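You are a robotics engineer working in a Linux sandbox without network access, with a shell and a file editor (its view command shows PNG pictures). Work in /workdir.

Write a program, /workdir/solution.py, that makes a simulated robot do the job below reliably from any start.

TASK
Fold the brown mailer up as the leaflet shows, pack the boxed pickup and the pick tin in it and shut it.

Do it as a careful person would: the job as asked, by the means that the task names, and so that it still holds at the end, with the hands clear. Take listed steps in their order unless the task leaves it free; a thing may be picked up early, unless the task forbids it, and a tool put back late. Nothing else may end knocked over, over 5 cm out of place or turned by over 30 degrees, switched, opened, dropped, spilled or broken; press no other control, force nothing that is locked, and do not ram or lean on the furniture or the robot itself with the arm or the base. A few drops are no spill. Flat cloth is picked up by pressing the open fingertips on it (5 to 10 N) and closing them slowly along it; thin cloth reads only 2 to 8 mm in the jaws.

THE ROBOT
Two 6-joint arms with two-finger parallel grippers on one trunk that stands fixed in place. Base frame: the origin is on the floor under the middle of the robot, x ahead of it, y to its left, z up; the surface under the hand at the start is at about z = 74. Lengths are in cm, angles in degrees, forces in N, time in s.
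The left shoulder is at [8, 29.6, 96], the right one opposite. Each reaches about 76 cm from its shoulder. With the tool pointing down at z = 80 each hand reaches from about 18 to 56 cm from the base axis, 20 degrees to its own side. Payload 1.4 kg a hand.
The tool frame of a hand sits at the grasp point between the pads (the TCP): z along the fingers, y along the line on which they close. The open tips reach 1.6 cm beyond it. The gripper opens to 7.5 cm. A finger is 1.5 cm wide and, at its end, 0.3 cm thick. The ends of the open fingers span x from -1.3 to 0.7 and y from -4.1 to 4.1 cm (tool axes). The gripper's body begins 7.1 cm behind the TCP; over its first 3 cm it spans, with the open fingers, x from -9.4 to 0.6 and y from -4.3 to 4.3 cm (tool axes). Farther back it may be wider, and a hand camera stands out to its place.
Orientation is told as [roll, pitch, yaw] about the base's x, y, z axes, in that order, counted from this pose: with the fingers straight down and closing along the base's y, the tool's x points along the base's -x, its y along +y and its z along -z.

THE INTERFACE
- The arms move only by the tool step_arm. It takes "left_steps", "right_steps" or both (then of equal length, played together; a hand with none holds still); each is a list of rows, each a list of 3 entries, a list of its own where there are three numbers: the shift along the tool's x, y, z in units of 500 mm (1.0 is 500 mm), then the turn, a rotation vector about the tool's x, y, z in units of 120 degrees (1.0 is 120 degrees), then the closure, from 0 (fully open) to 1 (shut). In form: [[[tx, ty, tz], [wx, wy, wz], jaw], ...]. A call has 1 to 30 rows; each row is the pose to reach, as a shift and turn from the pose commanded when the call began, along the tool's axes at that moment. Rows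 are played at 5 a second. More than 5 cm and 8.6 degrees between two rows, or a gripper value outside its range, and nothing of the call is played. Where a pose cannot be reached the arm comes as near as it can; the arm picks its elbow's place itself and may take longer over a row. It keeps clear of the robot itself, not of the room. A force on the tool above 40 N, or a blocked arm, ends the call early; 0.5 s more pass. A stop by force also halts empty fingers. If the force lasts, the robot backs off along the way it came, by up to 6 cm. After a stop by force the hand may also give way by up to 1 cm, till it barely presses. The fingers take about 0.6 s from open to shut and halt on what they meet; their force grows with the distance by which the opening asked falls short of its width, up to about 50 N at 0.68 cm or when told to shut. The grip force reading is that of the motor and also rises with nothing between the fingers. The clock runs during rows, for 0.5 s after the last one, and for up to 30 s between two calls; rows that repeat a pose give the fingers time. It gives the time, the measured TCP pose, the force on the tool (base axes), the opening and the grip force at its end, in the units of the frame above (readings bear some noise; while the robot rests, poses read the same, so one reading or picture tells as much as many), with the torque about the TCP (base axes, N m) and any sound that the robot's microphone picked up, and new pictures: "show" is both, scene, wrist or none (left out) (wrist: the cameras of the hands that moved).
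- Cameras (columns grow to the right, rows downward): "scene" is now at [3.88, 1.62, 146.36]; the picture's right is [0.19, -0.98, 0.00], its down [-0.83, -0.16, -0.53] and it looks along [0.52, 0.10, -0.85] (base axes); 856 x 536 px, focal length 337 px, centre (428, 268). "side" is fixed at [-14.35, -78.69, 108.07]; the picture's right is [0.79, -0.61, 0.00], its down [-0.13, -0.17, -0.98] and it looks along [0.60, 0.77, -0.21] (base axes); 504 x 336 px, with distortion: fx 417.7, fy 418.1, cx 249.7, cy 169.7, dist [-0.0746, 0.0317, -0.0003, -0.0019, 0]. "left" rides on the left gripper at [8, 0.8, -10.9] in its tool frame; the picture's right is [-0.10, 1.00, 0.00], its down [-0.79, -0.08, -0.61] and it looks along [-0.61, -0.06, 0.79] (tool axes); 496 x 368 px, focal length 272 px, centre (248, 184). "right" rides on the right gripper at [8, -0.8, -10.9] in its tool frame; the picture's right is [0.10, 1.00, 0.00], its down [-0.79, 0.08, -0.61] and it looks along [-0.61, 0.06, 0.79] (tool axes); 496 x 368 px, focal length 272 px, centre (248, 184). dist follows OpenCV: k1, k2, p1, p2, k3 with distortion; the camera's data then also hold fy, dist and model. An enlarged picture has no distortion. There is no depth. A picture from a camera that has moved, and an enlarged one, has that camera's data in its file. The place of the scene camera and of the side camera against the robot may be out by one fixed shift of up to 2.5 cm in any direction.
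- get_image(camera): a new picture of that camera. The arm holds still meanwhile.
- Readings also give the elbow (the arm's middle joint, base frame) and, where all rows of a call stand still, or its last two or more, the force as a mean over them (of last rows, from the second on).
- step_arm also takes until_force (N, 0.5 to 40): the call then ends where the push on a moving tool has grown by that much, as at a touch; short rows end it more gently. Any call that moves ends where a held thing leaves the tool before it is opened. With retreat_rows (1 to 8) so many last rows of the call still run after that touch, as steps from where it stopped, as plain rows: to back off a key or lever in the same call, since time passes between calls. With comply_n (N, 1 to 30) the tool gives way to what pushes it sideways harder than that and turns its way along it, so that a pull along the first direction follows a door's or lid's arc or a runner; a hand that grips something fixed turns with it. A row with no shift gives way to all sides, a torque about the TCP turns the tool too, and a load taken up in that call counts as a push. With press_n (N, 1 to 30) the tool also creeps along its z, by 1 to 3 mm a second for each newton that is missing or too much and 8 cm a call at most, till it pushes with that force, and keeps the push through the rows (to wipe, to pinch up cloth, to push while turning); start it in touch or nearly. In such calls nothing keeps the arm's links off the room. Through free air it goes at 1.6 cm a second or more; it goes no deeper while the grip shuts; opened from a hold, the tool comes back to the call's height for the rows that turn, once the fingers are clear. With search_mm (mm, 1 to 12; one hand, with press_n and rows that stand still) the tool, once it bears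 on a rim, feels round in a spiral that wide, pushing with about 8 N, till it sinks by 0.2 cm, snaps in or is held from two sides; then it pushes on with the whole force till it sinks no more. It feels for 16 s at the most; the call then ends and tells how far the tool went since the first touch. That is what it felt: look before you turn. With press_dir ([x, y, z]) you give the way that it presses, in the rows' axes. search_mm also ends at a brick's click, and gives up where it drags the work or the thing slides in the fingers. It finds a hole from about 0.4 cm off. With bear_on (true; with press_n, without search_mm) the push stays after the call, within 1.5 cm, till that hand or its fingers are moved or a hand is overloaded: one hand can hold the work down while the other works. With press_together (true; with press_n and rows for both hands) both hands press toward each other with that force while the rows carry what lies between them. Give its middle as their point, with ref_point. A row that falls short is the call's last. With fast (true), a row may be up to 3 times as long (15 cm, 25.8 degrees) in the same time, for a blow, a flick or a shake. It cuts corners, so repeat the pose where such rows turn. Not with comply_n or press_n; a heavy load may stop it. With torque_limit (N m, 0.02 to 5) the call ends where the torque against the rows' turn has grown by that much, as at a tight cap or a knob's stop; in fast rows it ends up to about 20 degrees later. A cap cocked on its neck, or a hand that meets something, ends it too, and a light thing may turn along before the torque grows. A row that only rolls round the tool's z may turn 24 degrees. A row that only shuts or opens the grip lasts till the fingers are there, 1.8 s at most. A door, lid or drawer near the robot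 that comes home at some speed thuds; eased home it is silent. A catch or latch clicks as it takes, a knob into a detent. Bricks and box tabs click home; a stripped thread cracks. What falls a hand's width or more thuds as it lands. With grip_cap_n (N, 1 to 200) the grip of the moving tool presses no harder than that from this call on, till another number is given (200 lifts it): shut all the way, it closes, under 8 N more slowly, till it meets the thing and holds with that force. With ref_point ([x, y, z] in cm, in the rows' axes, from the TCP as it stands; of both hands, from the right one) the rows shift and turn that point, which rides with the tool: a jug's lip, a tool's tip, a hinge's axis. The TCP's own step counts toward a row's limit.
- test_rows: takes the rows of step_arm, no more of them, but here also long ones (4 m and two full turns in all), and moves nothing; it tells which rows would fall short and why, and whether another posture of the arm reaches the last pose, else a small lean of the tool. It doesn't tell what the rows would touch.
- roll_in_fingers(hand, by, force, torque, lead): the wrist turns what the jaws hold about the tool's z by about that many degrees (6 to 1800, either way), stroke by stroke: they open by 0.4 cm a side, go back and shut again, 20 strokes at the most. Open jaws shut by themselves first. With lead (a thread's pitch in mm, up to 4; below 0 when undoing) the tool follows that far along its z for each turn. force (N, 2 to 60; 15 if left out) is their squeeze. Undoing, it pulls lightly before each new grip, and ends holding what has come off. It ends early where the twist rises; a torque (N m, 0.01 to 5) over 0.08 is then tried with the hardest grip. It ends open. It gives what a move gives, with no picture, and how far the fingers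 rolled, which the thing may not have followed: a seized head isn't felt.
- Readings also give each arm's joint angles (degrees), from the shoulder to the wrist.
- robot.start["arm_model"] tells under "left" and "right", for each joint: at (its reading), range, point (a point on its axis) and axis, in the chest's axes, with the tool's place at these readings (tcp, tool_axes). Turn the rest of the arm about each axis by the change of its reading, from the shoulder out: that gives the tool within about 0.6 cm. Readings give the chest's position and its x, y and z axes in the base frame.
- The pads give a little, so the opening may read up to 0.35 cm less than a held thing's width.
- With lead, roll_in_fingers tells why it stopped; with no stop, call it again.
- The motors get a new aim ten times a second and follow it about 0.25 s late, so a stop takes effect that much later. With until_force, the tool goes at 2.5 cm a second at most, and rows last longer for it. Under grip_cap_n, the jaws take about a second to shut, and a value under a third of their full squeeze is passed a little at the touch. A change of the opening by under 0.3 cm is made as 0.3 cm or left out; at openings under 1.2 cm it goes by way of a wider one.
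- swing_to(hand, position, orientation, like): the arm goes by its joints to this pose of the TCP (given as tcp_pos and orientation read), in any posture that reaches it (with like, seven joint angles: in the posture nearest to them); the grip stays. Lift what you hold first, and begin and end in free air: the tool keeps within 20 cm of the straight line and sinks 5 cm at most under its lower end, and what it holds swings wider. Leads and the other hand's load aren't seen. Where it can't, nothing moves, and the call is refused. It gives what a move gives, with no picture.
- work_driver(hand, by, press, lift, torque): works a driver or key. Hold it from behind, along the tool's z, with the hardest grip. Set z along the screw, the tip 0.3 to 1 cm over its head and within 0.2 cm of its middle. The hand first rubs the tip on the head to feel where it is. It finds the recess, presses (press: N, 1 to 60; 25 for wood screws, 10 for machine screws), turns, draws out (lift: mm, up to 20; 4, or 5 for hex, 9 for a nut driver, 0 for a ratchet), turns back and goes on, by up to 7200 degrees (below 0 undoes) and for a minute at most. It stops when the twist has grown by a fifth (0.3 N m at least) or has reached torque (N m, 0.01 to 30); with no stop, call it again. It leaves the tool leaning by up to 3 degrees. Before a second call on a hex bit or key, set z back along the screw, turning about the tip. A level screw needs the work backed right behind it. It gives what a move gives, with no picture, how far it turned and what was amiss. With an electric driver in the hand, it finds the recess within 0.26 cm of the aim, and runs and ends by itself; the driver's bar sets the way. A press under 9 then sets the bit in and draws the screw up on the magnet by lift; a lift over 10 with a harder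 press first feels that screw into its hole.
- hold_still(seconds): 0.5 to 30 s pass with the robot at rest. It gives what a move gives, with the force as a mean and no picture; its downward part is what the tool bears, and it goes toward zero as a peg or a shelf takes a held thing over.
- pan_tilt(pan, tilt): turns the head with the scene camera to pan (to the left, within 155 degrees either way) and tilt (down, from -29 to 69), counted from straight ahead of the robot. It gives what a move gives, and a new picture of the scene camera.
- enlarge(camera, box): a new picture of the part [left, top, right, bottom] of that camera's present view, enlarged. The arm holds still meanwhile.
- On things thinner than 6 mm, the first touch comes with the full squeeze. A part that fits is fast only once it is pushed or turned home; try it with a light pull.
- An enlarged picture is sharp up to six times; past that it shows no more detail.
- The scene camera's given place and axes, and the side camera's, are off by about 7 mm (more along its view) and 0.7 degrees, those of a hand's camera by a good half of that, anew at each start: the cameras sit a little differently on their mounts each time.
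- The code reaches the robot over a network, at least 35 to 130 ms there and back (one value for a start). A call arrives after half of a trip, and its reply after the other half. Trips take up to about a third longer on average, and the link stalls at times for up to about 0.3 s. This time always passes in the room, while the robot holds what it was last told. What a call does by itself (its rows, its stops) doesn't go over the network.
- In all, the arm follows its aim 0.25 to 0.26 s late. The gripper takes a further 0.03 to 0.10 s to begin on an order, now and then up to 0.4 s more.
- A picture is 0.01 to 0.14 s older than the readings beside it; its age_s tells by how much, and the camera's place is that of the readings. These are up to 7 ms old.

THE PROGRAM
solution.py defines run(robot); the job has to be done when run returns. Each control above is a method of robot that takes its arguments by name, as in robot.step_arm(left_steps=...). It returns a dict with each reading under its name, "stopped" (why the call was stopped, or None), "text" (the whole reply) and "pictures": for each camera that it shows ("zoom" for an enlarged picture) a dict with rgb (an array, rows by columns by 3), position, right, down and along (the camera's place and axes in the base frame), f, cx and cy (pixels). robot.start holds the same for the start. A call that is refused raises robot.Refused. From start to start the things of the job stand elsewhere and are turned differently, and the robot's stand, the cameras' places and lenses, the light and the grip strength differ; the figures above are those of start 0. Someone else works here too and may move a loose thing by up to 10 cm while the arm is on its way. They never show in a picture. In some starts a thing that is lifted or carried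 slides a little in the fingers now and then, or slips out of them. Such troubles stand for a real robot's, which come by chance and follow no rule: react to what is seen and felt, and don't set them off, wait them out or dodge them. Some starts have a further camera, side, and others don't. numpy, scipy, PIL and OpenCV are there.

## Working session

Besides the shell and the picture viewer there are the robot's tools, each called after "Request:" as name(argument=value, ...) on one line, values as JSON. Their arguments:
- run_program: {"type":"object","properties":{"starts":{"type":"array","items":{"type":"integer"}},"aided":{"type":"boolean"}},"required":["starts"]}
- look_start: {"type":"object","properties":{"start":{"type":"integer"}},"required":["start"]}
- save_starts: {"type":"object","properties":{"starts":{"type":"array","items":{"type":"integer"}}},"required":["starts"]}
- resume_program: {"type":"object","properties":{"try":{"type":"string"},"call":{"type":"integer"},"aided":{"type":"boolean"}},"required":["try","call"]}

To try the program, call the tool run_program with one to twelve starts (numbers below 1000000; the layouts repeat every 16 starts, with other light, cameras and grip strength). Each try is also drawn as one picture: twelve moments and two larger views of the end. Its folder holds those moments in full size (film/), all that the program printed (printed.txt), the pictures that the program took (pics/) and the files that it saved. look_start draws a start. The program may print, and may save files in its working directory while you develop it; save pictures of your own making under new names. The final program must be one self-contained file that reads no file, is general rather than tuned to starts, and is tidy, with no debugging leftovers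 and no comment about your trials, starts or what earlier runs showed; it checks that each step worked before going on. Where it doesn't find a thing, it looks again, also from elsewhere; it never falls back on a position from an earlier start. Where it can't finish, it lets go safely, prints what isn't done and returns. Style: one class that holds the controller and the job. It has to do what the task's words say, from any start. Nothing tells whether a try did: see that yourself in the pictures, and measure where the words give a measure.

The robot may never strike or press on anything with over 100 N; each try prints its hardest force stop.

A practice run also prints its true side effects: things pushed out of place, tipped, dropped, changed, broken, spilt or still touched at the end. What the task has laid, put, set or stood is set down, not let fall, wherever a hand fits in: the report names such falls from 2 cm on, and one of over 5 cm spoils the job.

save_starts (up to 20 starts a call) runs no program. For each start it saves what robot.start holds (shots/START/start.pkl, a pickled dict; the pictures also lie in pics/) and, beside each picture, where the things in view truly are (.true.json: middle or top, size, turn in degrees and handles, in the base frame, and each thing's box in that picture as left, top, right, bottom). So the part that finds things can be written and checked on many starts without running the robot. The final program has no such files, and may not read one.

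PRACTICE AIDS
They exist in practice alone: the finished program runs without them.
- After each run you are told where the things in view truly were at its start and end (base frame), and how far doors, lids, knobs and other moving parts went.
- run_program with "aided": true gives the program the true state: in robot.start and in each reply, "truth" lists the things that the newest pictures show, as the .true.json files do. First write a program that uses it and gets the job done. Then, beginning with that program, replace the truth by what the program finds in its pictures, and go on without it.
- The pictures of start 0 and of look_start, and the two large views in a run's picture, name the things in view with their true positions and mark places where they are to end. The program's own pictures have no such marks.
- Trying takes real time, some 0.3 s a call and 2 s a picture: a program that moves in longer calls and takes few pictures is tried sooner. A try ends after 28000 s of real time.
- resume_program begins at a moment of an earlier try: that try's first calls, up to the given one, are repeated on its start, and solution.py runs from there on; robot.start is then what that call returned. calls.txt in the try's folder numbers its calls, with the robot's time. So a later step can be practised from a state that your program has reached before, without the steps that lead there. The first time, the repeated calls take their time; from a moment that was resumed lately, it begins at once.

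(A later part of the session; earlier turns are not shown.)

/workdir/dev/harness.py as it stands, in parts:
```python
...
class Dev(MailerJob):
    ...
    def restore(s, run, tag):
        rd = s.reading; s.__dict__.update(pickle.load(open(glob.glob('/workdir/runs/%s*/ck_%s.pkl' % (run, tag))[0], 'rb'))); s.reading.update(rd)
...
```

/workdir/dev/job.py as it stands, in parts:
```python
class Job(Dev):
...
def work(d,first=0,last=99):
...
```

Request:
run_program(starts=[1,9,10,11,14,15], aided=true)

```text
start 1: the program ran to its end; ended at 828 s after 453 calls; force stops 2, the hardest at 40 N; side effects: none; picture: runs/106_start1/film.png
truly, at the start (base frame, cm): brown mailer middle [40.9, 5.4, 74.1], turned 106.0 degrees; boxed pickup middle [60.8, 30.8, 75.3], turned 137.0 degrees; brown mailer inside top [40.5, 5.2, 74.3], turned 106.0 degrees; pick tin middle [42.8, -31.2, 74.8], turned 137.0 degrees; brown mailer left back ear middle [35.6, -8.2, 74.1], turned to 0.0 degrees (shut 90.0, open 0.0); brown mailer left lid wing middle [26.7, -10.1, 74.1], turned to 0.0 degrees (shut 90.0, open 0.0); brown mailer left outer wall middle [44.5, -6.9, 74.1], turned to -0.0 degrees (shut 90.0, open 0.0); brown mailer back wall middle [32.2, 2.8, 74.1], turned to -0.0 degrees (shut 90.0, open 0.0); brown mailer lid middle [23.6, 0.2, 74.1], turned to -0.0 degrees (shut 90.0, open 0.0); brown mailer left wall top middle [45.6, -10.6, 74.1], turned to 0.0 degrees (shut 90.0, open 0.0); brown mailer left inner wall middle [46.6, -14.1, 74.1], turned to 0.0 degrees (shut 90.0, open 0.0); brown mailer tuck flap middle [15.4, -2.2, 74.1], turned to -0.0 degrees (shut 90.0, open 0.0); brown mailer left front ear middle [52.8, -3.2, 74.1],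 turned to -0.0 degrees (shut 90.0, open 0.0); brown mailer right lid wing middle [20.6, 10.6, 74.1], turned to -0.0 degrees (shut 90.0, open 0.0); brown mailer right back ear middle [29.0, 13.9, 74.1], turned to -0.0 degrees (shut 90.0, open 0.0); brown mailer front wall middle [49.6, 7.9, 74.1], turned to 0.0 degrees (shut 90.0, open 0.0)
truly, at the end (base frame, cm): brown mailer middle [38.7, 0.4, 74.1], turned -90.0 degrees; boxed pickup middle [60.8, 30.8, 75.3], turned 137.0 degrees; brown mailer inside top [39.1, 0.4, 74.3], turned -90.0 degrees; pick tin middle [47.5, -45.0, 74.8], turned 120.0 degrees; brown mailer right inner wall middle [38.8, -19.6, 75.6], turned to 21.7 degrees (shut 90.0, open 0.0); brown mailer right lid wing middle [44.8, -10.3, 86.5], turned to -0.3 degrees (shut 90.0, open 0.0); brown mailer left lid wing middle [44.8, 11.2, 86.5], turned to -2.0 degrees (shut 90.0, open 0.0); brown mailer right wall top middle [38.8, -16.2, 74.2], turned to 3.5 degrees (shut 90.0, open 0.0); brown mailer left wall top middle [38.7, 9.4, 81.1], turned to 89.9 degrees (shut 90.0, open 0.0); brown mailer right outer wall middle [38.8, -12.4, 74.1], turned to -0.0 degrees (shut 90.0, open 0.0); brown mailer right front ear middle [35.6, -8.5, 77.5], turned to 92.4 degrees (shut 90.0, open 0.0); brown mailer left outer wall middle [38.7, 9.7, 77.6], turned to 89.6 degrees (shut 90.0, open 0.0); brown mailer left front ear middle [35.5, 9.4, 77.5], turned to 89.5 degrees (shut 90.0, open 0.0); brown mailer left inner wall middle [38.7, 9.0, 77.7], turned to 89.5 degrees (shut 90.0, open 0.0); brown mailer right back ear middle [42.0, -8.6, 77.5], turned to 90.3 degrees (shut 90.0, open 0.0); brown mailer left back ear middle [41.9, 9.4, 77.5], turned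 to 89.5 degrees (shut 90.0, open 0.0)
truly, parts that move: brown mailer left back ear turns from 90 (shut) to 0 (open) degrees: 0 at the start, -47.8 to 159.2 on the way, 89.5 at the end; brown mailer left lid wing turns from 90 (shut) to 0 (open) degrees: 0 at the start, -23.1 to 32.8 on the way, -2 at the end; brown mailer left outer wall turns from 90 (shut) to 0 (open) degrees: -0 at the start, -0 to 90.4 on the way, 89.6 at the end; brown mailer back wall turns from 90 (shut) to 0 (open) degrees: -0 at the start, -0.2 to 153.2 on the way, 88.4 at the end; brown mailer lid turns from 90 (shut) to 0 (open) degrees: -0 at the start, -0.8 to 17 on the way, 0.1 at the end; brown mailer left wall top turns from 90 (shut) to 0 (open) degrees: 0 at the start, 0 to 99.4 on the way, 89.9 at the end; brown mailer left inner wall turns from 90 (shut) to 0 (open) degrees: 0 at the start, 0 to 100.6 on the way, 89.5 at the end; brown mailer tuck flap turns from 90 (shut) to 0 (open) degrees: -0 at the start, -0.3 to -0 on the way, -0.3 at the end

start 9: the program ran to its end; ended at 385 s after 207 calls; force stops 0; side effects: none; picture: runs/106_start9/film.png
truly, at the start (base frame, cm): brown mailer middle [43.8, 13.9, 74.1], turned -109.0 degrees; boxed pickup middle [43.9, 52.4, 75.3], turned 163.0 degrees; brown mailer inside top [44.2, 13.8, 74.3], turned -109.0 degrees; pick tin middle [44.2, -19.2, 74.8], turned 30.0 degrees; brown mailer front wall middle [35.3, 16.8, 74.1], turned to 0.0 degrees (shut 90.0, open 0.0); brown mailer left front ear middle [39.1, 27.7, 74.1], turned to -0.0 degrees (shut 90.0, open 0.0); brown mailer left outer wall middle [48.0, 26.0, 74.1], turned to -0.0 degrees (shut 90.0, open 0.0); brown mailer right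 front ear middle [31.6, 5.9, 74.1], turned to -0.0 degrees (shut 90.0, open 0.0); brown mailer left wall top middle [49.2, 29.6, 74.1], turned to 0.0 degrees (shut 90.0, open 0.0); brown mailer left inner wall middle [50.4, 33.1, 74.1], turned to 0.0 degrees (shut 90.0, open 0.0); brown mailer right outer wall middle [39.7, 1.8, 74.1], turned to -0.0 degrees (shut 90.0, open 0.0); brown mailer left back ear middle [56.1, 21.9, 74.1], turned to 0.0 degrees (shut 90.0, open 0.0); brown mailer back wall middle [52.5, 10.9, 74.1], turned to -0.0 degrees (shut 90.0, open 0.0); brown mailer right wall top middle [38.5, -1.8, 74.1], turned to 0.0 degrees (shut 90.0, open 0.0); brown mailer right back ear middle [48.6, 0.1, 74.1], turned to 0.0 degrees (shut 90.0, open 0.0); brown mailer right inner wall middle [37.3, -5.3, 74.1], turned to 0.0 degrees (shut 90.0, open 0.0)
truly, at the end (base frame, cm): brown mailer middle [38.4, 0.9, 74.1], turned -90.0 degrees; boxed pickup middle [43.9, 52.4, 75.3], turned 163.0 degrees; brown mailer inside top [38.8, 0.9, 74.3], turned -90.0 degrees; pick tin middle [42.0, -42.5, 74.8], turned -6.0 degrees; brown mailer left inner wall middle [38.2, 21.2, 74.2], turned to 0.2 degrees (shut 90.0, open 0.0); brown mailer right inner wall middle [38.5, -19.4, 74.2], turned to -0.1 degrees (shut 90.0, open 0.0); brown mailer left wall top middle [38.2, 17.5, 74.2], turned to -0.2 degrees (shut 90.0, open 0.0); brown mailer left lid wing middle [46.2, 11.7, 86.3], turned to -0.6 degrees (shut 90.0, open 0.0); brown mailer right wall top middle [38.5, -15.7, 74.2], turned to 0.3 degrees (shut 90.0, open 0.0); brown mailer right lid wing middle [46.5, -9.8, 86.3], turned to -2.3 degrees (shut 90.0, open 0.0); brown mailer left outer wall middle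 [38.3, 13.7, 74.2], turned to 0.0 degrees (shut 90.0, open 0.0); brown mailer right outer wall middle [38.4, -11.9, 74.2], turned to 0.1 degrees (shut 90.0, open 0.0); brown mailer left back ear middle [45.7, 12.2, 77.2], turned to -26.3 degrees (shut 90.0, open 0.0); brown mailer right back ear middle [45.6, -10.4, 77.2], turned to -20.3 degrees (shut 90.0, open 0.0); brown mailer left front ear middle [29.3, 12.3, 74.3], turned to 1.2 degrees (shut 90.0, open 0.0); brown mailer right front ear middle [29.5, -10.7, 74.2], turned to 0.9 degrees (shut 90.0, open 0.0)
truly, parts that move: brown mailer front wall turns from 90 (shut) to 0 (open) degrees: 0 at the start, -3.1 to 1.3 on the way, 0.9 at the end; brown mailer left front ear turns from 90 (shut) to 0 (open) degrees: -0 at the start, -0 to 1.4 on the way, 1.2 at the end; brown mailer left outer wall turns from 90 (shut) to 0 (open) degrees: -0 at the start, -0.6 to 0.5 on the way, 0 at the end; brown mailer right front ear turns from 90 (shut) to 0 (open) degrees: -0 at the start, -0 to 0.9 on the way, 0.9 at the end; brown mailer left wall top turns from 90 (shut) to 0 (open) degrees: 0 at the start, -0.4 to 0.4 on the way, -0.2 at the end; brown mailer left inner wall turns from 90 (shut) to 0 (open) degrees: 0 at the start, 0 to 0.5 on the way, 0.2 at the end; brown mailer right outer wall turns from 90 (shut) to 0 (open) degrees: -0 at the start, -0 to 0.4 on the way, 0.1 at the end; brown mailer left back ear turns from 90 (shut) to 0 (open) degrees: 0 at the start, -51.8 to 0 on the way, -26.3 at the end

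start 10: the program ran to its end; ended at 902 s after 462 calls; force stops 0; side effects: none; picture: runs/106_start10/film.png
truly, at the start (base frame, cm): brown mailer middle [31.0, -3.4, 74.1], turned -96.0 degrees; boxed pickup middle [51.4, 21.4, 75.3], turned 15.0 degrees; brown mailer inside top [31.4, -3.4, 74.3], turned -96.0 degrees; pick tin middle [37.5, -33.5, 74.8], turned -140.0 degrees; brown mailer right outer wall middle [29.7, -16.1, 74.1], turned to -0.0 degrees (shut 90.0, open 0.0); brown mailer right wall top middle [29.3, -19.9, 74.1], turned to 0.0 degrees (shut 90.0, open 0.0); brown mailer right inner wall middle [28.9, -23.6, 74.1], turned to 0.0 degrees (shut 90.0, open 0.0); brown mailer right back ear middle [38.7, -15.8, 74.1], turned to 0.0 degrees (shut 90.0, open 0.0); brown mailer right front ear middle [20.9, -13.9, 74.1], turned to -0.0 degrees (shut 90.0, open 0.0); brown mailer back wall middle [40.1, -4.3, 74.1], turned to -0.0 degrees (shut 90.0, open 0.0); brown mailer front wall middle [22.0, -2.5, 74.1], turned to 0.0 degrees (shut 90.0, open 0.0); brown mailer right lid wing middle [47.8, -15.9, 74.1], turned to 0.0 degrees (shut 90.0, open 0.0); brown mailer lid middle [48.9, -5.2, 74.1], turned to -0.0 degrees (shut 90.0, open 0.0); brown mailer left inner wall middle [33.0, 16.8, 74.1], turned to 0.0 degrees (shut 90.0, open 0.0); brown mailer left outer wall middle [32.3, 9.3, 74.1], turned to -0.0 degrees (shut 90.0, open 0.0); brown mailer left back ear middle [41.1, 7.1, 74.1], turned to 0.0 degrees (shut 90.0, open 0.0)
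truly, at the end (base frame, cm): brown mailer middle [40.2, 0.0, 74.1], turned -87.0 degrees; boxed pickup middle [40.0, 3.3, 75.6], turned 3.0 degrees; brown mailer inside top [40.6, 0.0, 74.3], turned -87.0 degrees; pick tin middle [40.3, -3.3, 75.1], turned -126.0 degrees; brown mailer left lid wing middle [45.3, 11.0, 86.5], turned to -1.5 degrees (shut 90.0, open 0.0); brown mailer right lid wing middle [46.4, -10.5, 86.5], turned to -2.3 degrees (shut 90.0, open 0.0); brown mailer right wall top middle [40.6, -9.0, 81.1], turned to 85.2 degrees (shut 90.0, open 0.0); brown mailer left wall top middle [39.8, 9.0, 81.1], turned to 85.7 degrees (shut 90.0, open 0.0); brown mailer right front ear middle [37.5, -9.1, 77.5], turned to 89.5 degrees (shut 90.0, open 0.0); brown mailer right outer wall middle [40.7, -9.3, 77.6], turned to 89.6 degrees (shut 90.0, open 0.0); brown mailer left outer wall middle [39.8, 9.4, 77.6], turned to 89.6 degrees (shut 90.0, open 0.0); brown mailer right inner wall middle [40.6, -8.6, 77.7], turned to 94.2 degrees (shut 90.0, open 0.0); brown mailer left front ear middle [36.6, 8.9, 77.5], turned to 89.5 degrees (shut 90.0, open 0.0); brown mailer left inner wall middle [39.8, 8.7, 77.7], turned to 93.6 degrees (shut 90.0, open 0.0); brown mailer left back ear middle [42.9, 9.2, 77.5], turned to 89.5 degrees (shut 90.0, open 0.0); brown mailer right back ear middle [43.8, -8.8, 77.5], turned to 89.5 degrees (shut 90.0, open 0.0)
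truly, parts that move: brown mailer right outer wall turns from 90 (shut) to 0 (open) degrees: -0 at the start, -0 to 90.3 on the way, 89.6 at the end; brown mailer right wall top turns from 90 (shut) to 0 (open) degrees: 0 at the start, 0 to 99.4 on the way, 85.2 at the end; brown mailer right inner wall turns from 90 (shut) to 0 (open) degrees: 0 at the start, -0.1 to 107.9 on the way, 94.2 at the end; brown mailer right back ear turns from 90 (shut) to 0 (open) degrees: 0 at the start, -70.4 to 158.2 on the way, 89.5 at the end; brown mailer right front ear turns from 90 (shut) to 0 (open) degrees: -0 at the start, -71.3 to 155.9 on the way, 89.5 at the end; brown mailer back wall turns from 90 (shut) to 0 (open) degrees: -0 at the start, -0.2 to 159.9 on the way, 89.4 at the end; brown mailer front wall turns from 90 (shut) to 0 (open) degrees: 0 at the start, 0 to 159 on the way, 89.4 at the end; brown mailer right lid wing turns from 90 (shut) to 0 (open) degrees: 0 at the start, -22.7 to 31.1 on the way, -2.3 at the end

start 11: the program ran to its end; ended at 925 s after 474 calls; force stops 0; side effects: none; picture: runs/106_start11/film.png
truly, at the start (base frame, cm): brown mailer middle [34.3, 0.5, 74.1], turned -111.0 degrees; boxed pickup middle [41.8, 38.5, 75.3], turned 90.0 degrees; brown mailer inside top [34.7, 0.3, 74.3], turned -111.0 degrees; pick tin middle [38.2, -36.5, 74.8], turned -82.0 degrees; brown mailer left front ear middle [30.1, 14.4, 74.1], turned to -0.0 degrees (shut 90.0, open 0.0); brown mailer left outer wall middle [39.0, 12.4, 74.1], turned to -0.0 degrees (shut 90.0, open 0.0); brown mailer right front ear middle [21.8, -7.0, 74.1], turned to -0.0 degrees (shut 90.0, open 0.0); brown mailer right outer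 wall middle [29.7, -11.5, 74.1], turned to -0.0 degrees (shut 90.0, open 0.0); brown mailer left wall top middle [40.3, 15.9, 74.1], turned to 0.0 degrees (shut 90.0, open 0.0); brown mailer front wall middle [25.9, 3.7, 74.1], turned to 0.0 degrees (shut 90.0, open 0.0); brown mailer right wall top middle [28.4, -15.0, 74.1], turned to 0.0 degrees (shut 90.0, open 0.0); brown mailer left inner wall middle [41.7, 19.4, 74.1], turned to 0.0 degrees (shut 90.0, open 0.0); brown mailer right inner wall middle [27.0, -18.5, 74.1], turned to 0.0 degrees (shut 90.0, open 0.0); brown mailer right back ear middle [38.5, -13.5, 74.1], turned to 0.0 degrees (shut 90.0, open 0.0); brown mailer left back ear middle [46.8, 8.0, 74.1], turned to 0.0 degrees (shut 90.0, open 0.0); brown mailer back wall middle [42.8, -2.8, 74.1], turned to -0.0 degrees (shut 90.0, open 0.0)
truly, at the end (base frame, cm): brown mailer middle [39.2, -0.8, 74.1], turned -92.0 degrees; boxed pickup middle [38.9, 2.7, 75.6], turned -1.0 degrees; brown mailer inside top [39.6, -0.8, 74.3], turned -92.0 degrees; pick tin middle [39.2, -3.9, 75.1], turned -74.0 degrees; brown mailer right wall top middle [38.9, -9.8, 81.1], turned to 86.6 degrees (shut 90.0, open 0.0); brown mailer left wall top middle [39.4, 8.3, 81.1], turned to 84.9 degrees (shut 90.0, open 0.0); brown mailer right outer wall middle [38.9, -10.1, 77.6], turned to 89.6 degrees (shut 90.0, open 0.0); brown mailer left outer wall middle [39.4, 8.6, 77.6], turned to 89.6 degrees (shut 90.0, open 0.0); brown mailer left front ear middle [36.3, 8.3, 77.5], turned to 89.5 degrees (shut 90.0, open 0.0); brown mailer right front ear middle [35.7, -9.7, 77.5], turned to 89.5 degrees (shut 90.0, open 0.0); brown mailer right inner wall middle [38.9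, -9.4, 77.7], turned to 92.8 degrees (shut 90.0, open 0.0); brown mailer left inner wall middle [39.4, 7.9, 77.7], turned to 94.4 degrees (shut 90.0, open 0.0); brown mailer right lid wing middle [39.1, -8.6, 78.3], turned to 97.2 degrees (shut 90.0, open 0.0); brown mailer right back ear middle [42.0, -9.9, 77.4], turned to 89.5 degrees (shut 90.0, open 0.0); brown mailer left lid wing middle [39.5, 7.0, 78.3], turned to 100.5 degrees (shut 90.0, open 0.0); brown mailer left back ear middle [42.5, 8.2, 77.4], turned to 89.5 degrees (shut 90.0, open 0.0)
truly, parts that move: brown mailer left front ear turns from 90 (shut) to 0 (open) degrees: -0 at the start, -69.3 to 158.6 on the way, 89.5 at the end; brown mailer left outer wall turns from 90 (shut) to 0 (open) degrees: -0 at the start, -0.7 to 90.3 on the way, 89.6 at the end; brown mailer right front ear turns from 90 (shut) to 0 (open) degrees: -0 at the start, -69.3 to 156 on the way, 89.5 at the end; brown mailer right outer wall turns from 90 (shut) to 0 (open) degrees: -0 at the start, -0 to 90.4 on the way, 89.6 at the end; brown mailer left wall top turns from 90 (shut) to 0 (open) degrees: 0 at the start, -0.5 to 99.4 on the way, 84.9 at the end; brown mailer front wall turns from 90 (shut) to 0 (open) degrees: 0 at the start, 0 to 158.4 on the way, 89.3 at the end; brown mailer right wall top turns from 90 (shut) to 0 (open) degrees: 0 at the start, 0 to 99.4 on the way, 86.6 at the end; brown mailer left inner wall turns from 90 (shut) to 0 (open) degrees: 0 at the start, 0 to 108.9 on the way, 94.4 at the end

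start 14: the program ran to its end; ended at 891 s after 479 calls; force stops 0; side effects: none; picture: runs/106_start14/film.png
truly, at the start (base frame, cm): brown mailer middle [41.6, 1.7, 74.1], turned -106.0 degrees; boxed pickup middle [41.5, 41.3, 75.3], turned 51.0 degrees; brown mailer inside top [42.0, 1.6, 74.3], turned -106.0 degrees; pick tin middle [48.2, -34.8, 74.8], turned 138.0 degrees; brown mailer right wall top middle [37.0, -14.2, 74.1], turned to 0.0 degrees (shut 90.0, open 0.0); brown mailer right inner wall middle [36.0, -17.8, 74.1], turned to 0.0 degrees (shut 90.0, open 0.0); brown mailer right outer wall middle [38.1, -10.6, 74.1], turned to -0.0 degrees (shut 90.0, open 0.0); brown mailer left front ear middle [36.2, 15.2, 74.1], turned to -0.0 degrees (shut 90.0, open 0.0); brown mailer right front ear middle [29.8, -6.9, 74.1], turned to -0.0 degrees (shut 90.0, open 0.0); brown mailer right back ear middle [47.0, -11.9, 74.1], turned to 0.0 degrees (shut 90.0, open 0.0); brown mailer left wall top middle [46.2, 17.6, 74.1], turned to 0.0 degrees (shut 90.0, open 0.0); brown mailer left outer wall middle [45.2, 14.0, 74.1], turned to -0.0 degrees (shut 90.0, open 0.0); brown mailer left inner wall middle [47.2, 21.2, 74.1], turned to 0.0 degrees (shut 90.0, open 0.0); brown mailer front wall middle [32.9, 4.2, 74.1], turned to 0.0 degrees (shut 90.0, open 0.0); brown mailer right lid wing middle [55.9, -13.7, 74.1], turned to 0.0 degrees (shut 90.0, open 0.0); brown mailer back wall middle [50.4, -0.8, 74.1], turned to -0.0 degrees (shut 90.0, open 0.0)
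truly, at the end (base frame, cm): brown mailer middle [39.2, -0.5, 74.1], turned -87.0 degrees; boxed pickup middle [39.2, 2.9, 75.6], turned 4.0 degrees; brown mailer inside top [39.6, -0.5, 74.3], turned -87.0 degrees; pick tin middle [39.0, -4.2, 75.1], turned 145.0 degrees; brown mailer left lid wing middle [44.3, 10.6, 86.5], turned to -1.3 degrees (shut 90.0, open 0.0); brown mailer right lid wing middle [45.6, -10.9, 86.5], turned to -2.4 degrees (shut 90.0, open 0.0); brown mailer right wall top middle [39.8, -9.5, 81.1], turned to 88.5 degrees (shut 90.0, open 0.0); brown mailer left wall top middle [38.7, 8.5, 81.1], turned to 89.0 degrees (shut 90.0, open 0.0); brown mailer right front ear middle [36.6, -9.7, 77.5], turned to 89.5 degrees (shut 90.0, open 0.0); brown mailer right outer wall middle [39.8, -9.8, 77.6], turned to 89.6 degrees (shut 90.0, open 0.0); brown mailer right inner wall middle [39.7, -9.1, 77.7], turned to 90.9 degrees (shut 90.0, open 0.0); brown mailer left outer wall middle [38.7, 8.8, 77.6], turned to 89.6 degrees (shut 90.0, open 0.0); brown mailer left front ear middle [35.6, 8.3, 77.5], turned to 89.5 degrees (shut 90.0, open 0.0); brown mailer left inner wall middle [38.8, 8.1, 77.7], turned to 90.4 degrees (shut 90.0, open 0.0); brown mailer right back ear middle [42.9, -9.3, 77.5], turned to 89.5 degrees (shut 90.0, open 0.0); brown mailer left back ear middle [41.9, 8.7, 77.5], turned to 89.5 degrees (shut 90.0, open 0.0)
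truly, parts that move: brown mailer right wall top turns from 90 (shut) to 0 (open) degrees: 0 at the start, 0 to 99 on the way, 88.5 at the end; brown mailer right inner wall turns from 90 (shut) to 0 (open) degrees: 0 at the start, 0 to 101.5 on the way, 90.9 at the end; brown mailer right outer wall turns from 90 (shut) to 0 (open) degrees: -0 at the start, -0 to 90.4 on the way, 89.6 at the end; brown mailer left front ear turns from 90 (shut) to 0 (open) degrees: -0 at the start, -65.3 to 158.2 on the way, 89.5 at the end; brown mailer right front ear turns from 90 (shut) to 0 (open) degrees: -0 at the start, -65.3 to 152.4 on the way, 89.5 at the end; brown mailer right back ear turns from 90 (shut) to 0 (open) degrees: 0 at the start, -56.9 to 160.8 on the way, 89.5 at the end; brown mailer left wall top turns from 90 (shut) to 0 (open) degrees: 0 at the start, -0.4 to 98.8 on the way, 89 at the end; brown mailer left outer wall turns from 90 (shut) to 0 (open) degrees: -0 at the start, -0.6 to 90.3 on the way, 89.6 at the end

start 15: the program ran to its end; ended at 962 s after 528 calls; force stops 0; side effects: none; picture: runs/106_start15/film.png
truly, at the start (base frame, cm): brown mailer middle [36.2, -11.0, 74.1], turned 11.0 degrees; boxed pickup middle [54.3, 31.9, 75.3], turned -128.0 degrees; brown mailer inside top [36.2, -10.6, 74.3], turned 11.0 degrees; pick tin middle [38.4, -35.0, 74.8], turned 35.0 degrees; brown mailer front wall middle [37.9, -19.9, 74.1], turned to 0.0 degrees (shut 90.0, open 0.0); brown mailer left front ear middle [26.6, -21.9, 74.1], turned to -0.0 degrees (shut 90.0, open 0.0); brown mailer left outer wall middle [23.7, -13.4, 74.1], turned to -0.0 degrees (shut 90.0, open 0.0); brown mailer left wall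 top middle [20.0, -14.1, 74.1], turned to -0.0 degrees (shut 90.0, open 0.0); brown mailer right front ear middle [49.2, -17.6, 74.1], turned to -0.0 degrees (shut 90.0, open 0.0); brown mailer left inner wall middle [16.3, -14.8, 74.1], turned to -0.0 degrees (shut 90.0, open 0.0); brown mailer back wall middle [34.5, -2.0, 74.1], turned to -0.0 degrees (shut 90.0, open 0.0); brown mailer left back ear middle [23.3, -4.3, 74.1], turned to 0.0 degrees (shut 90.0, open 0.0); brown mailer right outer wall middle [48.8, -8.6, 74.1], turned to -0.0 degrees (shut 90.0, open 0.0); brown mailer right wall top middle [52.5, -7.8, 74.1], turned to 0.0 degrees (shut 90.0, open 0.0); brown mailer right back ear middle [45.9, 0.0, 74.1], turned to 0.0 degrees (shut 90.0, open 0.0); brown mailer right inner wall middle [56.2, -7.2, 74.1], turned to 0.0 degrees (shut 90.0, open 0.0)
truly, at the end (base frame, cm): brown mailer middle [40.0, -0.8, 74.1], turned -87.0 degrees; boxed pickup middle [39.9, 2.6, 75.6], turned -176.0 degrees; brown mailer inside top [40.4, -0.8, 74.3], turned -87.0 degrees; pick tin middle [40.1, -4.3, 75.1], turned 45.0 degrees; brown mailer left lid wing middle [45.0, 10.2, 86.5], turned to -3.2 degrees (shut 90.0, open 0.0); brown mailer right lid wing middle [46.3, -11.2, 86.5], turned to -3.5 degrees (shut 90.0, open 0.0); brown mailer right wall top middle [40.5, -9.8, 81.1], turned to 88.8 degrees (shut 90.0, open 0.0); brown mailer left wall top middle [39.4, 8.2, 81.1], turned to 88.7 degrees (shut 90.0, open 0.0); brown mailer right front ear middle [37.4, -10.0, 77.5], turned to 89.5 degrees (shut 90.0, open 0.0); brown mailer right outer wall middle [40.6, -10.2, 77.6], turned to 89.6 degrees (shut 90.0, open 0.0); brown mailer right inner wall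 middle [40.5, -9.5, 77.7], turned to 90.6 degrees (shut 90.0, open 0.0); brown mailer left outer wall middle [39.4, 8.5, 77.6], turned to 89.6 degrees (shut 90.0, open 0.0); brown mailer left front ear middle [36.3, 8.0, 77.5], turned to 89.5 degrees (shut 90.0, open 0.0); brown mailer left inner wall middle [39.5, 7.8, 77.7], turned to 90.7 degrees (shut 90.0, open 0.0); brown mailer right back ear middle [43.7, -9.6, 77.5], turned to 89.5 degrees (shut 90.0, open 0.0); brown mailer left back ear middle [42.6, 8.4, 77.5], turned to 89.5 degrees (shut 90.0, open 0.0)
truly, parts that move: brown mailer front wall turns from 90 (shut) to 0 (open) degrees: 0 at the start, 0 to 159.3 on the way, 89.4 at the end; brown mailer left front ear turns from 90 (shut) to 0 (open) degrees: -0 at the start, -72.3 to 158.8 on the way, 89.5 at the end; brown mailer left outer wall turns from 90 (shut) to 0 (open) degrees: -0 at the start, -1 to 90.4 on the way, 89.6 at the end; brown mailer left wall top turns from 90 (shut) to 0 (open) degrees: -0 at the start, -0.4 to 98.4 on the way, 88.7 at the end; brown mailer right front ear turns from 90 (shut) to 0 (open) degrees: -0 at the start, -72.3 to 156.1 on the way, 89.5 at the end; brown mailer left inner wall turns from 90 (shut) to 0 (open) degrees: -0 at the start, -0 to 110.3 on the way, 90.7 at the end; brown mailer back wall turns from 90 (shut) to 0 (open) degrees: -0 at the start, -0.1 to 160.1 on the way, 89.2 at the end; brown mailer left back ear turns from 90 (shut) to 0 (open) degrees: 0 at the start, -70.8 to 151.7 on the way, 89.5 at the end
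```

```bash
cd /workdir; dev/l 6
```

```text
== runs/106_start1
plan -1 1:33,-12 2:39.5,0 9:38.5,-2 10:39.5,-10 11:39.5,0
  miss F16,13 [-0.7 -1.1  4.6] F11,10 
slide_blank 61 (40.7 -7.0 137)   
  miss F24,13 [-2.4 -0.8 23.4] F8,13 
slide_blank 82 (35.8 -7.9 -151)   
  miss F24,14 [-1.  -0.7 21.5] F17,12 
slide_blank 99 (33.1 -10.9 -107)   
  miss F23,20 [-0.2 -0.2  9.4] F15,11 ..4
slide_blank 115 (32.1 -11.5 -88)   
slide_blank 145 (32.1 -11.5 -88)   
  pried Lw 11/12
raise_backL 182 (31.4 -12.3 -87)    front=19 back=80 lid=6 Lw=15
  miss F17,16 [ 2.5  1.9 -7.6] F17,8 ..4
slide_blank 209 (37.2 -0.3 -82)    back=71
  miss F20,16 [ 0.5  0.1 -3.5] F6,11 ..4
slide_blank 224 (39.1 0.6 -89)   
crease_backL 238 (39.1 0.5 -89)    back=92 Rbe=-25 Lbe=-19
straighten_wingL 253 (39.0 0.4 -89)    back=80 lid=2 Lw=-4
raise_frontL 268 (39.1 0.0 -90)    front=60
splay_earR 283 (38.8 0.1 -92)    Rfe=-16
splay_earL 298 (38.6 0.0 -92)    Lfe=-15
raise_frontL 318 (38.4 -0.2 -94)    front=94 Rfe=-39 Lfe=-39
fold_earsL 336 (38.4 -0.3 -94)    front=82 Lfe=92 Lbe=95
fold_earsR 354 (38.3 -0.3 -94)    back=72 Rfe=93 Rbe=93
slide_box 368 (39.3 -9.5 -90)   
  pried Li 15/13
  heard 396 press_tabs:1131  click, click
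fold_sideL 405 (39.1 -9.6 -90)    front=87 back=89 Lo=89 Lt=86/90! Li=94/90!
slide_box 419 (38.8 0.3 -90)   
  pried Ri 13/11
  STOP 429 fold_side:1303 stopped in row 15 (right hand): the force on the tool passed its limit
  upset stopped in row 15 (right hand): the force on the tool passed its limit at 40 N (the readings are from after the stop); the commanded pose is now the measured one w 0.0 0.0
fold_sideR 436 (38.8 0.4 -90)    Ri=15
  pried Ri 24/22
  STOP 446 fold_side:1303 stopped in row 14 (right hand): the force on the tool passed its limit
  upset stopped in row 14 (right hand): the force on the tool passed its limit at 40 N (the readings are from after the stop); the commanded pose is now the measured one w 0.0 0.0
fold_sideR 453 (38.7 0.4 -90)    Rt=15/4! Ri=12/22!
NOT DONE the right side is not locked
== runs/106_start10
plan 1 1:32,0 2:39.5,0
  upset the grip missed w 0.04 7.5
  miss F14,18 [1.  0.9 4.1] F19,10 ..4
slide_blank 75 (33.2 0.9 -91)   
slide_blank 105 (33.2 0.9 -91)   
  pried Rw 10/10
raise_backR 142 (32.2 2.0 -91)    front=19 back=81 lid=6 Rw=13
  miss F17,19 [ 1.7 -0.2  0.8] F17,14 ..3
slide_blank 159 (41.0 0.4 -90)    back=76
crease_backR 173 (40.9 0.6 -90)    back=99 Rbe=-33 Lbe=-41
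straighten_wingR 188 (40.8 0.7 -89)    back=81 lid=3 Rw=-3
raise_frontR 203 (40.6 1.3 -90)    front=63
splay_earR 218 (40.2 1.5 -92)    Rfe=-14
splay_earL 233 (39.7 1.2 -92)    Lfe=-15
raise_frontR 253 (40.0 2.0 -88)    front=95 Rfe=-39 Lfe=-39
fold_earsR 271 (40.0 2.1 -88)    front=83 Rfe=93 Rbe=95
fold_earsL 289 (39.9 2.0 -88)    back=74 Lfe=90 Lbe=92
  pried Ri 16/13
  heard 324 press_tabs:1134  click, click
fold_sideR 333 (39.9 2.2 -87)    front=87 back=89 Ro=90 Rt=86 Ri=94
  pried Li 12/11
  heard 357 press_tabs:1134  click, click
fold_sideL 366 (39.8 1.9 -88)    Lo=90 Lt=87 Li=95
packR 385 (39.6 1.5 -86)   
packL 405 (39.6 1.5 -86)   
fold_tuckR 427 (40.3 0.9 -84)    tuck=57
slide_box 441 (39.6 0.6 -89)   
fold_tuckR 462 (40.2 0.0 -87)   
NOT DONE the tuck flap is not folded
== runs/106_start11
plan 1 1:32.5,0 2:39.5,0
  miss F10,17 [-0.8 -0.3 10.8] F16,10 ..4
slide_blank 75 (32.4 -0.4 -88)   
slide_blank 105 (32.4 -0.4 -88)   
  pried Rw 10/10
raise_backR 142 (31.6 0.6 -88)    front=24 back=80 lid=5 Rw=13
  miss F10,20 [ 0.9 -0.2 -0.8] F14,11 ..3
slide_blank 159 (39.6 -0.1 -90)    front=19 back=76
crease_backR 173 (39.5 0.0 -89)    back=94 Rbe=-24 Lbe=-31
straighten_wingR 188 (39.4 0.1 -89)    back=81 lid=1 Rw=-5
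raise_frontR 203 (38.9 0.6 -89)    front=63
splay_earR 218 (38.5 0.8 -90)    Rfe=-14
splay_earL 233 (38.2 0.6 -90)    Lfe=-16
raise_frontR 253 (37.8 1.0 -89)    front=94 Rfe=-37 Lfe=-38
slide_box 267 (39.4 0.0 -90)   
fold_earsR 285 (39.4 0.1 -90)    front=83 Rfe=93 Rbe=91
fold_earsL 303 (39.3 0.0 -90)    back=70 Lfe=95 Lbe=91
  pried Ri 15/13
  heard 335 press_tabs:1134  click, click
fold_sideR 344 (39.2 0.1 -90)    front=88 back=89 Ro=90 Rt=85 Ri=93
  pried Li 17/13
  heard 362 press_tabs:1134  click, click
fold_sideL 371 (39.2 -0.2 -91)    Lo=89 Lt=86 Li=94
packR 390 (39.1 -0.4 -90)   
packL 410 (39.0 -0.3 -91)   
fold_tuckR 432 (39.2 -0.8 -92)    tuck=75
fold_wingR 447 (39.3 -0.7 -91)    Rw=97
fold_wingL 462 (39.3 -0.7 -91)    Lw=109/101!
shut_lidR 474 (39.2 -0.8 -92)    lid=91 tuck=90
END 474 [[39.2, -3.9, 75.1], [38.9, 2.7, 75.6]]
== runs/106_start14
plan 1 1:32.5,0 2:39.5,0
  miss F11,13 [-3.4 -0.4  7.2] F9,14 ..4
slide_blank 78 (30.9 -0.2 -90)   
slide_blank 108 (30.9 -0.2 -90)   
  pried Rw 10/11
raise_backR 145 (30.2 0.7 -91)    front=25 back=81 lid=5 Rw=14
  miss F11,17 [ 1.5 -0.5  0. ] F18,14 ..4
slide_blank 165 (39.4 -0.1 -89)    front=19 back=76
crease_backR 179 (39.3 0.0 -89)    back=95 Rbe=-24 Lbe=-31
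straighten_wingR 194 (39.2 0.1 -89)    back=81 lid=1 Rw=-4
raise_frontR 209 (39.0 0.5 -88)    front=63
splay_earR 224 (38.9 0.6 -88)    Rfe=-15
splay_earL 239 (38.4 0.3 -88)    Lfe=-16
raise_frontR 259 (38.3 0.7 -85)    front=94 Rfe=-35 Lfe=-35
slide_box 273 (39.0 0.4 -89)   
fold_earsR 291 (39.0 0.5 -89)    front=83 Rfe=91 Rbe=95
fold_earsL 309 (39.0 0.4 -89)    back=71 Lfe=87 Lbe=92
  pried Ri 16/14
  heard 339 press_tabs:1134  click, click
fold_sideR 348 (39.0 0.6 -89)    front=87 back=89 Ro=90 Rt=86 Ri=94
  pried Li 14/12
  heard 374 press_tabs:1134  click, click
fold_sideL 383 (38.9 0.5 -89)    Lo=89 Lt=86 Li=94
packR 402 (38.7 0.0 -87)   
packL 422 (38.7 0.1 -87)   
fold_tuckR 444 (39.7 -0.6 -85)    tuck=59
slide_box 458 (38.5 0.2 -89)   
fold_tuckR 479 (39.2 -0.5 -87)   
NOT DONE the tuck flap is not folded
== runs/106_start15
plan 1 1:32.5,0 2:39.5,0
  upset the grip missed w 7.33 0.0
  miss F11,13 [ -0.9   1.2 -11.1] F10,8 
slide_blank 75 (34.8 -4.2 -41)   
  miss F12,11 [ -0.8   0.7 -18.3] F13,14 
slide_blank 91 (33.0 -0.7 -76)   
  miss F11,11 [ 0.   0.2 -8.8] F11,13 ..4
slide_blank 106 (32.4 -0.2 -92)   
slide_blank 136 (32.4 -0.2 -92)   
  pried Rw 9/10
raise_backR 173 (31.2 1.4 -93)    front=19 back=81 lid=5 Rw=14 Lw=-0/-10!
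  miss F14,15 [ 1.1 -0.3  1.7] F10,8 ..3
slide_blank 190 (40.2 -0.1 -90)    back=77
crease_backR 204 (40.1 0.1 -90)    back=99 Rbe=-32 Lbe=-41
straighten_wingR 219 (40.0 0.2 -89)    back=81 Rw=-3
raise_frontR 234 (39.8 0.9 -90)    front=63
splay_earR 249 (39.3 1.1 -92)    lid=1 Rfe=-13
splay_earL 264 (39.1 1.0 -92)    Lfe=-16
raise_frontR 283 (39.8 1.9 -86)    front=72 Rfe=-17
raise_frontR 303 (39.4 2.8 -85)    front=95 Rfe=-39 Lfe=-40
slide_box 317 (40.1 0.0 -89)   
fold_earsR 335 (40.1 0.1 -89)    front=83 Rfe=92 Rbe=94
fold_earsL 353 (40.0 0.0 -89)    back=73 Lfe=95 Lbe=90
  pried Ri 15/13
  heard 388 press_tabs:1134  click, click
fold_sideR 397 (40.1 0.5 -87)    front=87 back=89 Ro=90 Rt=86 Ri=94
  pried Li 14/10
  heard 423 press_tabs:1134  click, click
fold_sideL 432 (39.8 0.3 -87)    Lo=89 Lt=86 Li=94
packR 451 (39.7 0.0 -86)   
packL 471 (39.8 -0.1 -86)  fit [0.8 0.5 0. ] 
fold_tuckR 493 (40.5 -0.5 -83)  fit [0.8 0.4 0. ]  tuck=59
slide_box 507 (39.2 -0.2 -89)  fit [0.8 0.4 0. ]  lid=5
fold_tuckR 528 (40.0 -0.8 -87)  fit [0.8 0.4 0. ] 
NOT DONE the tuck flap is not folded
== runs/106_start9
plan 1 1:35,0 2:39.5,0
  miss F14,9 [-2.6 -1.4  3.4] F9,12 ..4
slide_blank 66 (35.1 -0.2 -85)   
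slide_blank 96 (35.1 -0.2 -85)   
  pried Rw 9/10
raise_backR 133 (33.7 1.0 -85)    front=26 back=80 lid=5 Rw=13
  miss F10,16 [ 0.9  0.  -3.1] F16,19 ..3
slide_blank 148 (39.8 -0.1 -90)    front=1
crease_backR 162 (39.7 0.0 -90)    back=94 Rbe=-22 Lbe=-27
straighten_wingR 177 (39.6 0.1 -90)    back=80 Rw=-3
raise_frontR 192 (38.9 0.5 -90)   
raise_frontR 207 (38.4 0.9 -90)   
NOT DONE the front wall is not up
```

```bash
cd /workdir
cat dev/r.py; cat runs/106_start14/ck_14.txt; cat > dev/r.py <<'E'
def run(robot):
    d=Job(robot); d.restore('106_start14','14'); d.give_up=1; d.both=1; d.watch=['tuck','lid','back']; d.watching=('fold_tuck',); work(d,14,14)
E
dev/mk r
```

```text
def run(robot):
    d=Job(robot); d.restore('103_start12','4'); d.give_up=1; d.both=1; d.watch=['front','front ear']; d.watching=('raise_front','push'); d.split=4
    work(d,4,4)
CALL 423
```

Request:
resume_program(try="106_start14", call=423, aided=true)

```text
start 14: the program ran to its end; ended at 836 s after 36 calls; force stops 0; side effects: none; picture: runs/107_start14/film.png
truly, at the start (base frame, cm): brown mailer middle [41.6, 1.7, 74.1], turned -106.0 degrees; boxed pickup middle [41.5, 41.3, 75.3], turned 51.0 degrees; brown mailer inside top [42.0, 1.6, 74.3], turned -106.0 degrees; pick tin middle [48.2, -34.8, 74.8], turned 138.0 degrees; brown mailer right wall top middle [37.0, -14.2, 74.1], turned to 0.0 degrees (shut 90.0, open 0.0); brown mailer right inner wall middle [36.0, -17.8, 74.1], turned to 0.0 degrees (shut 90.0, open 0.0); brown mailer right outer wall middle [38.1, -10.6, 74.1], turned to -0.0 degrees (shut 90.0, open 0.0); brown mailer left front ear middle [36.2, 15.2, 74.1], turned to -0.0 degrees (shut 90.0, open 0.0); brown mailer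 right front ear middle [29.8, -6.9, 74.1], turned to -0.0 degrees (shut 90.0, open 0.0); brown mailer right back ear middle [47.0, -11.9, 74.1], turned to 0.0 degrees (shut 90.0, open 0.0); brown mailer left wall top middle [46.2, 17.6, 74.1], turned to 0.0 degrees (shut 90.0, open 0.0); brown mailer left outer wall middle [45.2, 14.0, 74.1], turned to -0.0 degrees (shut 90.0, open 0.0); brown mailer left inner wall middle [47.2, 21.2, 74.1], turned to 0.0 degrees (shut 90.0, open 0.0); brown mailer front wall middle [32.9, 4.2, 74.1], turned to 0.0 degrees (shut 90.0, open 0.0); brown mailer right lid wing middle [55.9, -13.7, 74.1], turned to 0.0 degrees (shut 90.0, open 0.0); brown mailer back wall middle [50.4, -0.8, 74.1], turned to -0.0 degrees (shut 90.0, open 0.0)
truly, at the end (base frame, cm): brown mailer middle [39.7, -0.6, 74.1], turned -84.0 degrees; boxed pickup middle [39.4, 2.8, 75.6], turned 7.0 degrees; brown mailer inside top [40.1, -0.6, 74.3], turned -84.0 degrees; pick tin middle [39.5, -4.2, 75.1], turned 147.0 degrees; brown mailer left lid wing middle [44.3, 10.7, 86.5], turned to -1.3 degrees (shut 90.0, open 0.0); brown mailer right lid wing middle [46.4, -10.8, 86.5], turned to -2.4 degrees (shut 90.0, open 0.0); brown mailer right wall top middle [40.6, -9.6, 81.1], turned to 88.6 degrees (shut 90.0, open 0.0); brown mailer left wall top middle [38.8, 8.4, 81.1], turned to 89.0 degrees (shut 90.0, open 0.0); brown mailer right front ear middle [37.4, -9.9, 77.5], turned to 89.5 degrees (shut 90.0, open 0.0); brown mailer right outer wall middle [40.6, -9.9, 77.6], turned to 89.6 degrees (shut 90.0, open 0.0); brown mailer right inner wall middle [40.5, -9.2, 77.7], turned to 90.8 degrees (shut 90.0, open 0.0); brown mailer left outer wall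 middle [38.8, 8.7, 77.6], turned to 89.6 degrees (shut 90.0, open 0.0); brown mailer left front ear middle [35.7, 8.1, 77.5], turned to 89.5 degrees (shut 90.0, open 0.0); brown mailer left inner wall middle [38.9, 8.0, 77.7], turned to 90.4 degrees (shut 90.0, open 0.0); brown mailer left back ear middle [42.0, 8.7, 77.5], turned to 89.5 degrees (shut 90.0, open 0.0); brown mailer right back ear middle [43.7, -9.3, 77.5], turned to 89.5 degrees (shut 90.0, open 0.0)
truly, parts that move: brown mailer right wall top turns from 90 (shut) to 0 (open) degrees: 0 at the start, 0 to 99 on the way, 88.6 at the end; brown mailer right inner wall turns from 90 (shut) to 0 (open) degrees: 0 at the start, 0 to 101.5 on the way, 90.8 at the end; brown mailer right outer wall turns from 90 (shut) to 0 (open) degrees: -0 at the start, -0 to 90.4 on the way, 89.6 at the end; brown mailer left front ear turns from 90 (shut) to 0 (open) degrees: -0 at the start, -65.3 to 158.2 on the way, 89.5 at the end; brown mailer right front ear turns from 90 (shut) to 0 (open) degrees: -0 at the start, -65.3 to 152.4 on the way, 89.5 at the end; brown mailer right back ear turns from 90 (shut) to 0 (open) degrees: 0 at the start, -56.9 to 160.8 on the way, 89.5 at the end; brown mailer left wall top turns from 90 (shut) to 0 (open) degrees: 0 at the start, -0.4 to 98.8 on the way, 89 at the end; brown mailer left outer wall turns from 90 (shut) to 0 (open) degrees: -0 at the start, -0.6 to 90.3 on the way, 89.6 at the end
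```

```bash
cd /workdir; dev/l 1
```

```text
== runs/107_start14
   425 fold:1471 L [-7.   5.8 10.4] F [-2.  1.  1.] H [-0. -1.  0.] tuck=-1 lid=2 back=89.3 off 0.4 -0.2 -1 
   427 fold:1472 L [-7.   5.8 10.3] F [-1.  0.  2.] H [ 0. -2. -0.] tuck=-1 lid=1 back=89.3 off 0.5 -0.1 -1 
   429 fold:1474 R [-2.4  7.5 21.7] F [-1.  5.  1.] H [-1.  0.  1.] tuck=-0 lid=1 back=89.3 off 0.5 -0.1 -1 
   431 fold:1478 R [-2.5  4.5 21.9] F [0. 8. 1.] H [-0.  0. -1.] tuck=14 lid=4 back=89.8 off 0.3 0.3 -5 
   433 fold:1478 R [-2.5  3.9 21.8] F [-0.  9.  2.] H [-0. -2. -2.] tuck=16 lid=4 back=90.1 off 0.2 0.1 -6 
   435 fold:1478 R [-2.5  3.4 21.5] F [1. 4. 3.] H [-1. -2. -2.] tuck=20 lid=4 back=90.3 off 0.2 0.0 -6 
   437 fold:1478 R [-2.6  2.4 20.7] F [-1.  6.  5.] H [-0. -2. -1.] tuck=41 lid=4 back=90.3 off 0.2 -0.1 -6 
   439 fold:1478 R [-2.4  1.2 19.4] F [0. 3. 5.] H [-0. -1.  0.] tuck=76 lid=4 back=90.4 off 0.2 -0.1 -6 
   441 fold:1478 R [-2.  -0.4 17.5] F [-0.  3.  2.] H [-1.  1.  1.] tuck=99 lid=3 back=90.3 off 0.2 -0.1 -5 
   443 fold:1478 R [-1.9 -0.3 16. ] F [-1.  3.  2.] H [ 0. -1.  0.] tuck=113 lid=2 back=90.2 off 0.4 0.1 -3 
   445 fold:1478 R [-2.  -0.1 14.7] F [-1.  1.  3.] H [ 1. -1.  0.] tuck=120 lid=1 back=90.1 off 0.5 0.0 -2 
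   447 fold:1478 R [-1.8  0.8 13.8] F [ 0. -2.  3.] H [-0.  4.  0.] tuck=130 lid=1 back=90.0 off 0.6 0.3 0 
   449 fold:1480 R [-1.8  0.8 13.7] F [ 1. -2.  3.] H [1. 4. 1.] tuck=130 lid=1 back=90.0 off 0.6 0.3 0 
   451 fold:1482 R [ 7.5  1.1 23.5] F [-0. -2. -2.] H [ 1. -1.  0.] tuck=62 lid=1 back=89.5 off 0.6 0.8 3 
   453 fold:1484 L [-18.1   5.8  10.2] F [ 1. -3.  1.] H [-0.  0. -1.] tuck=62 lid=2 back=89.5 off 0.6 0.8 3 
fold_tuckR 459 (39.7 -0.6 -84)    tuck=59
NOT DONE the tuck flap is not folded
```

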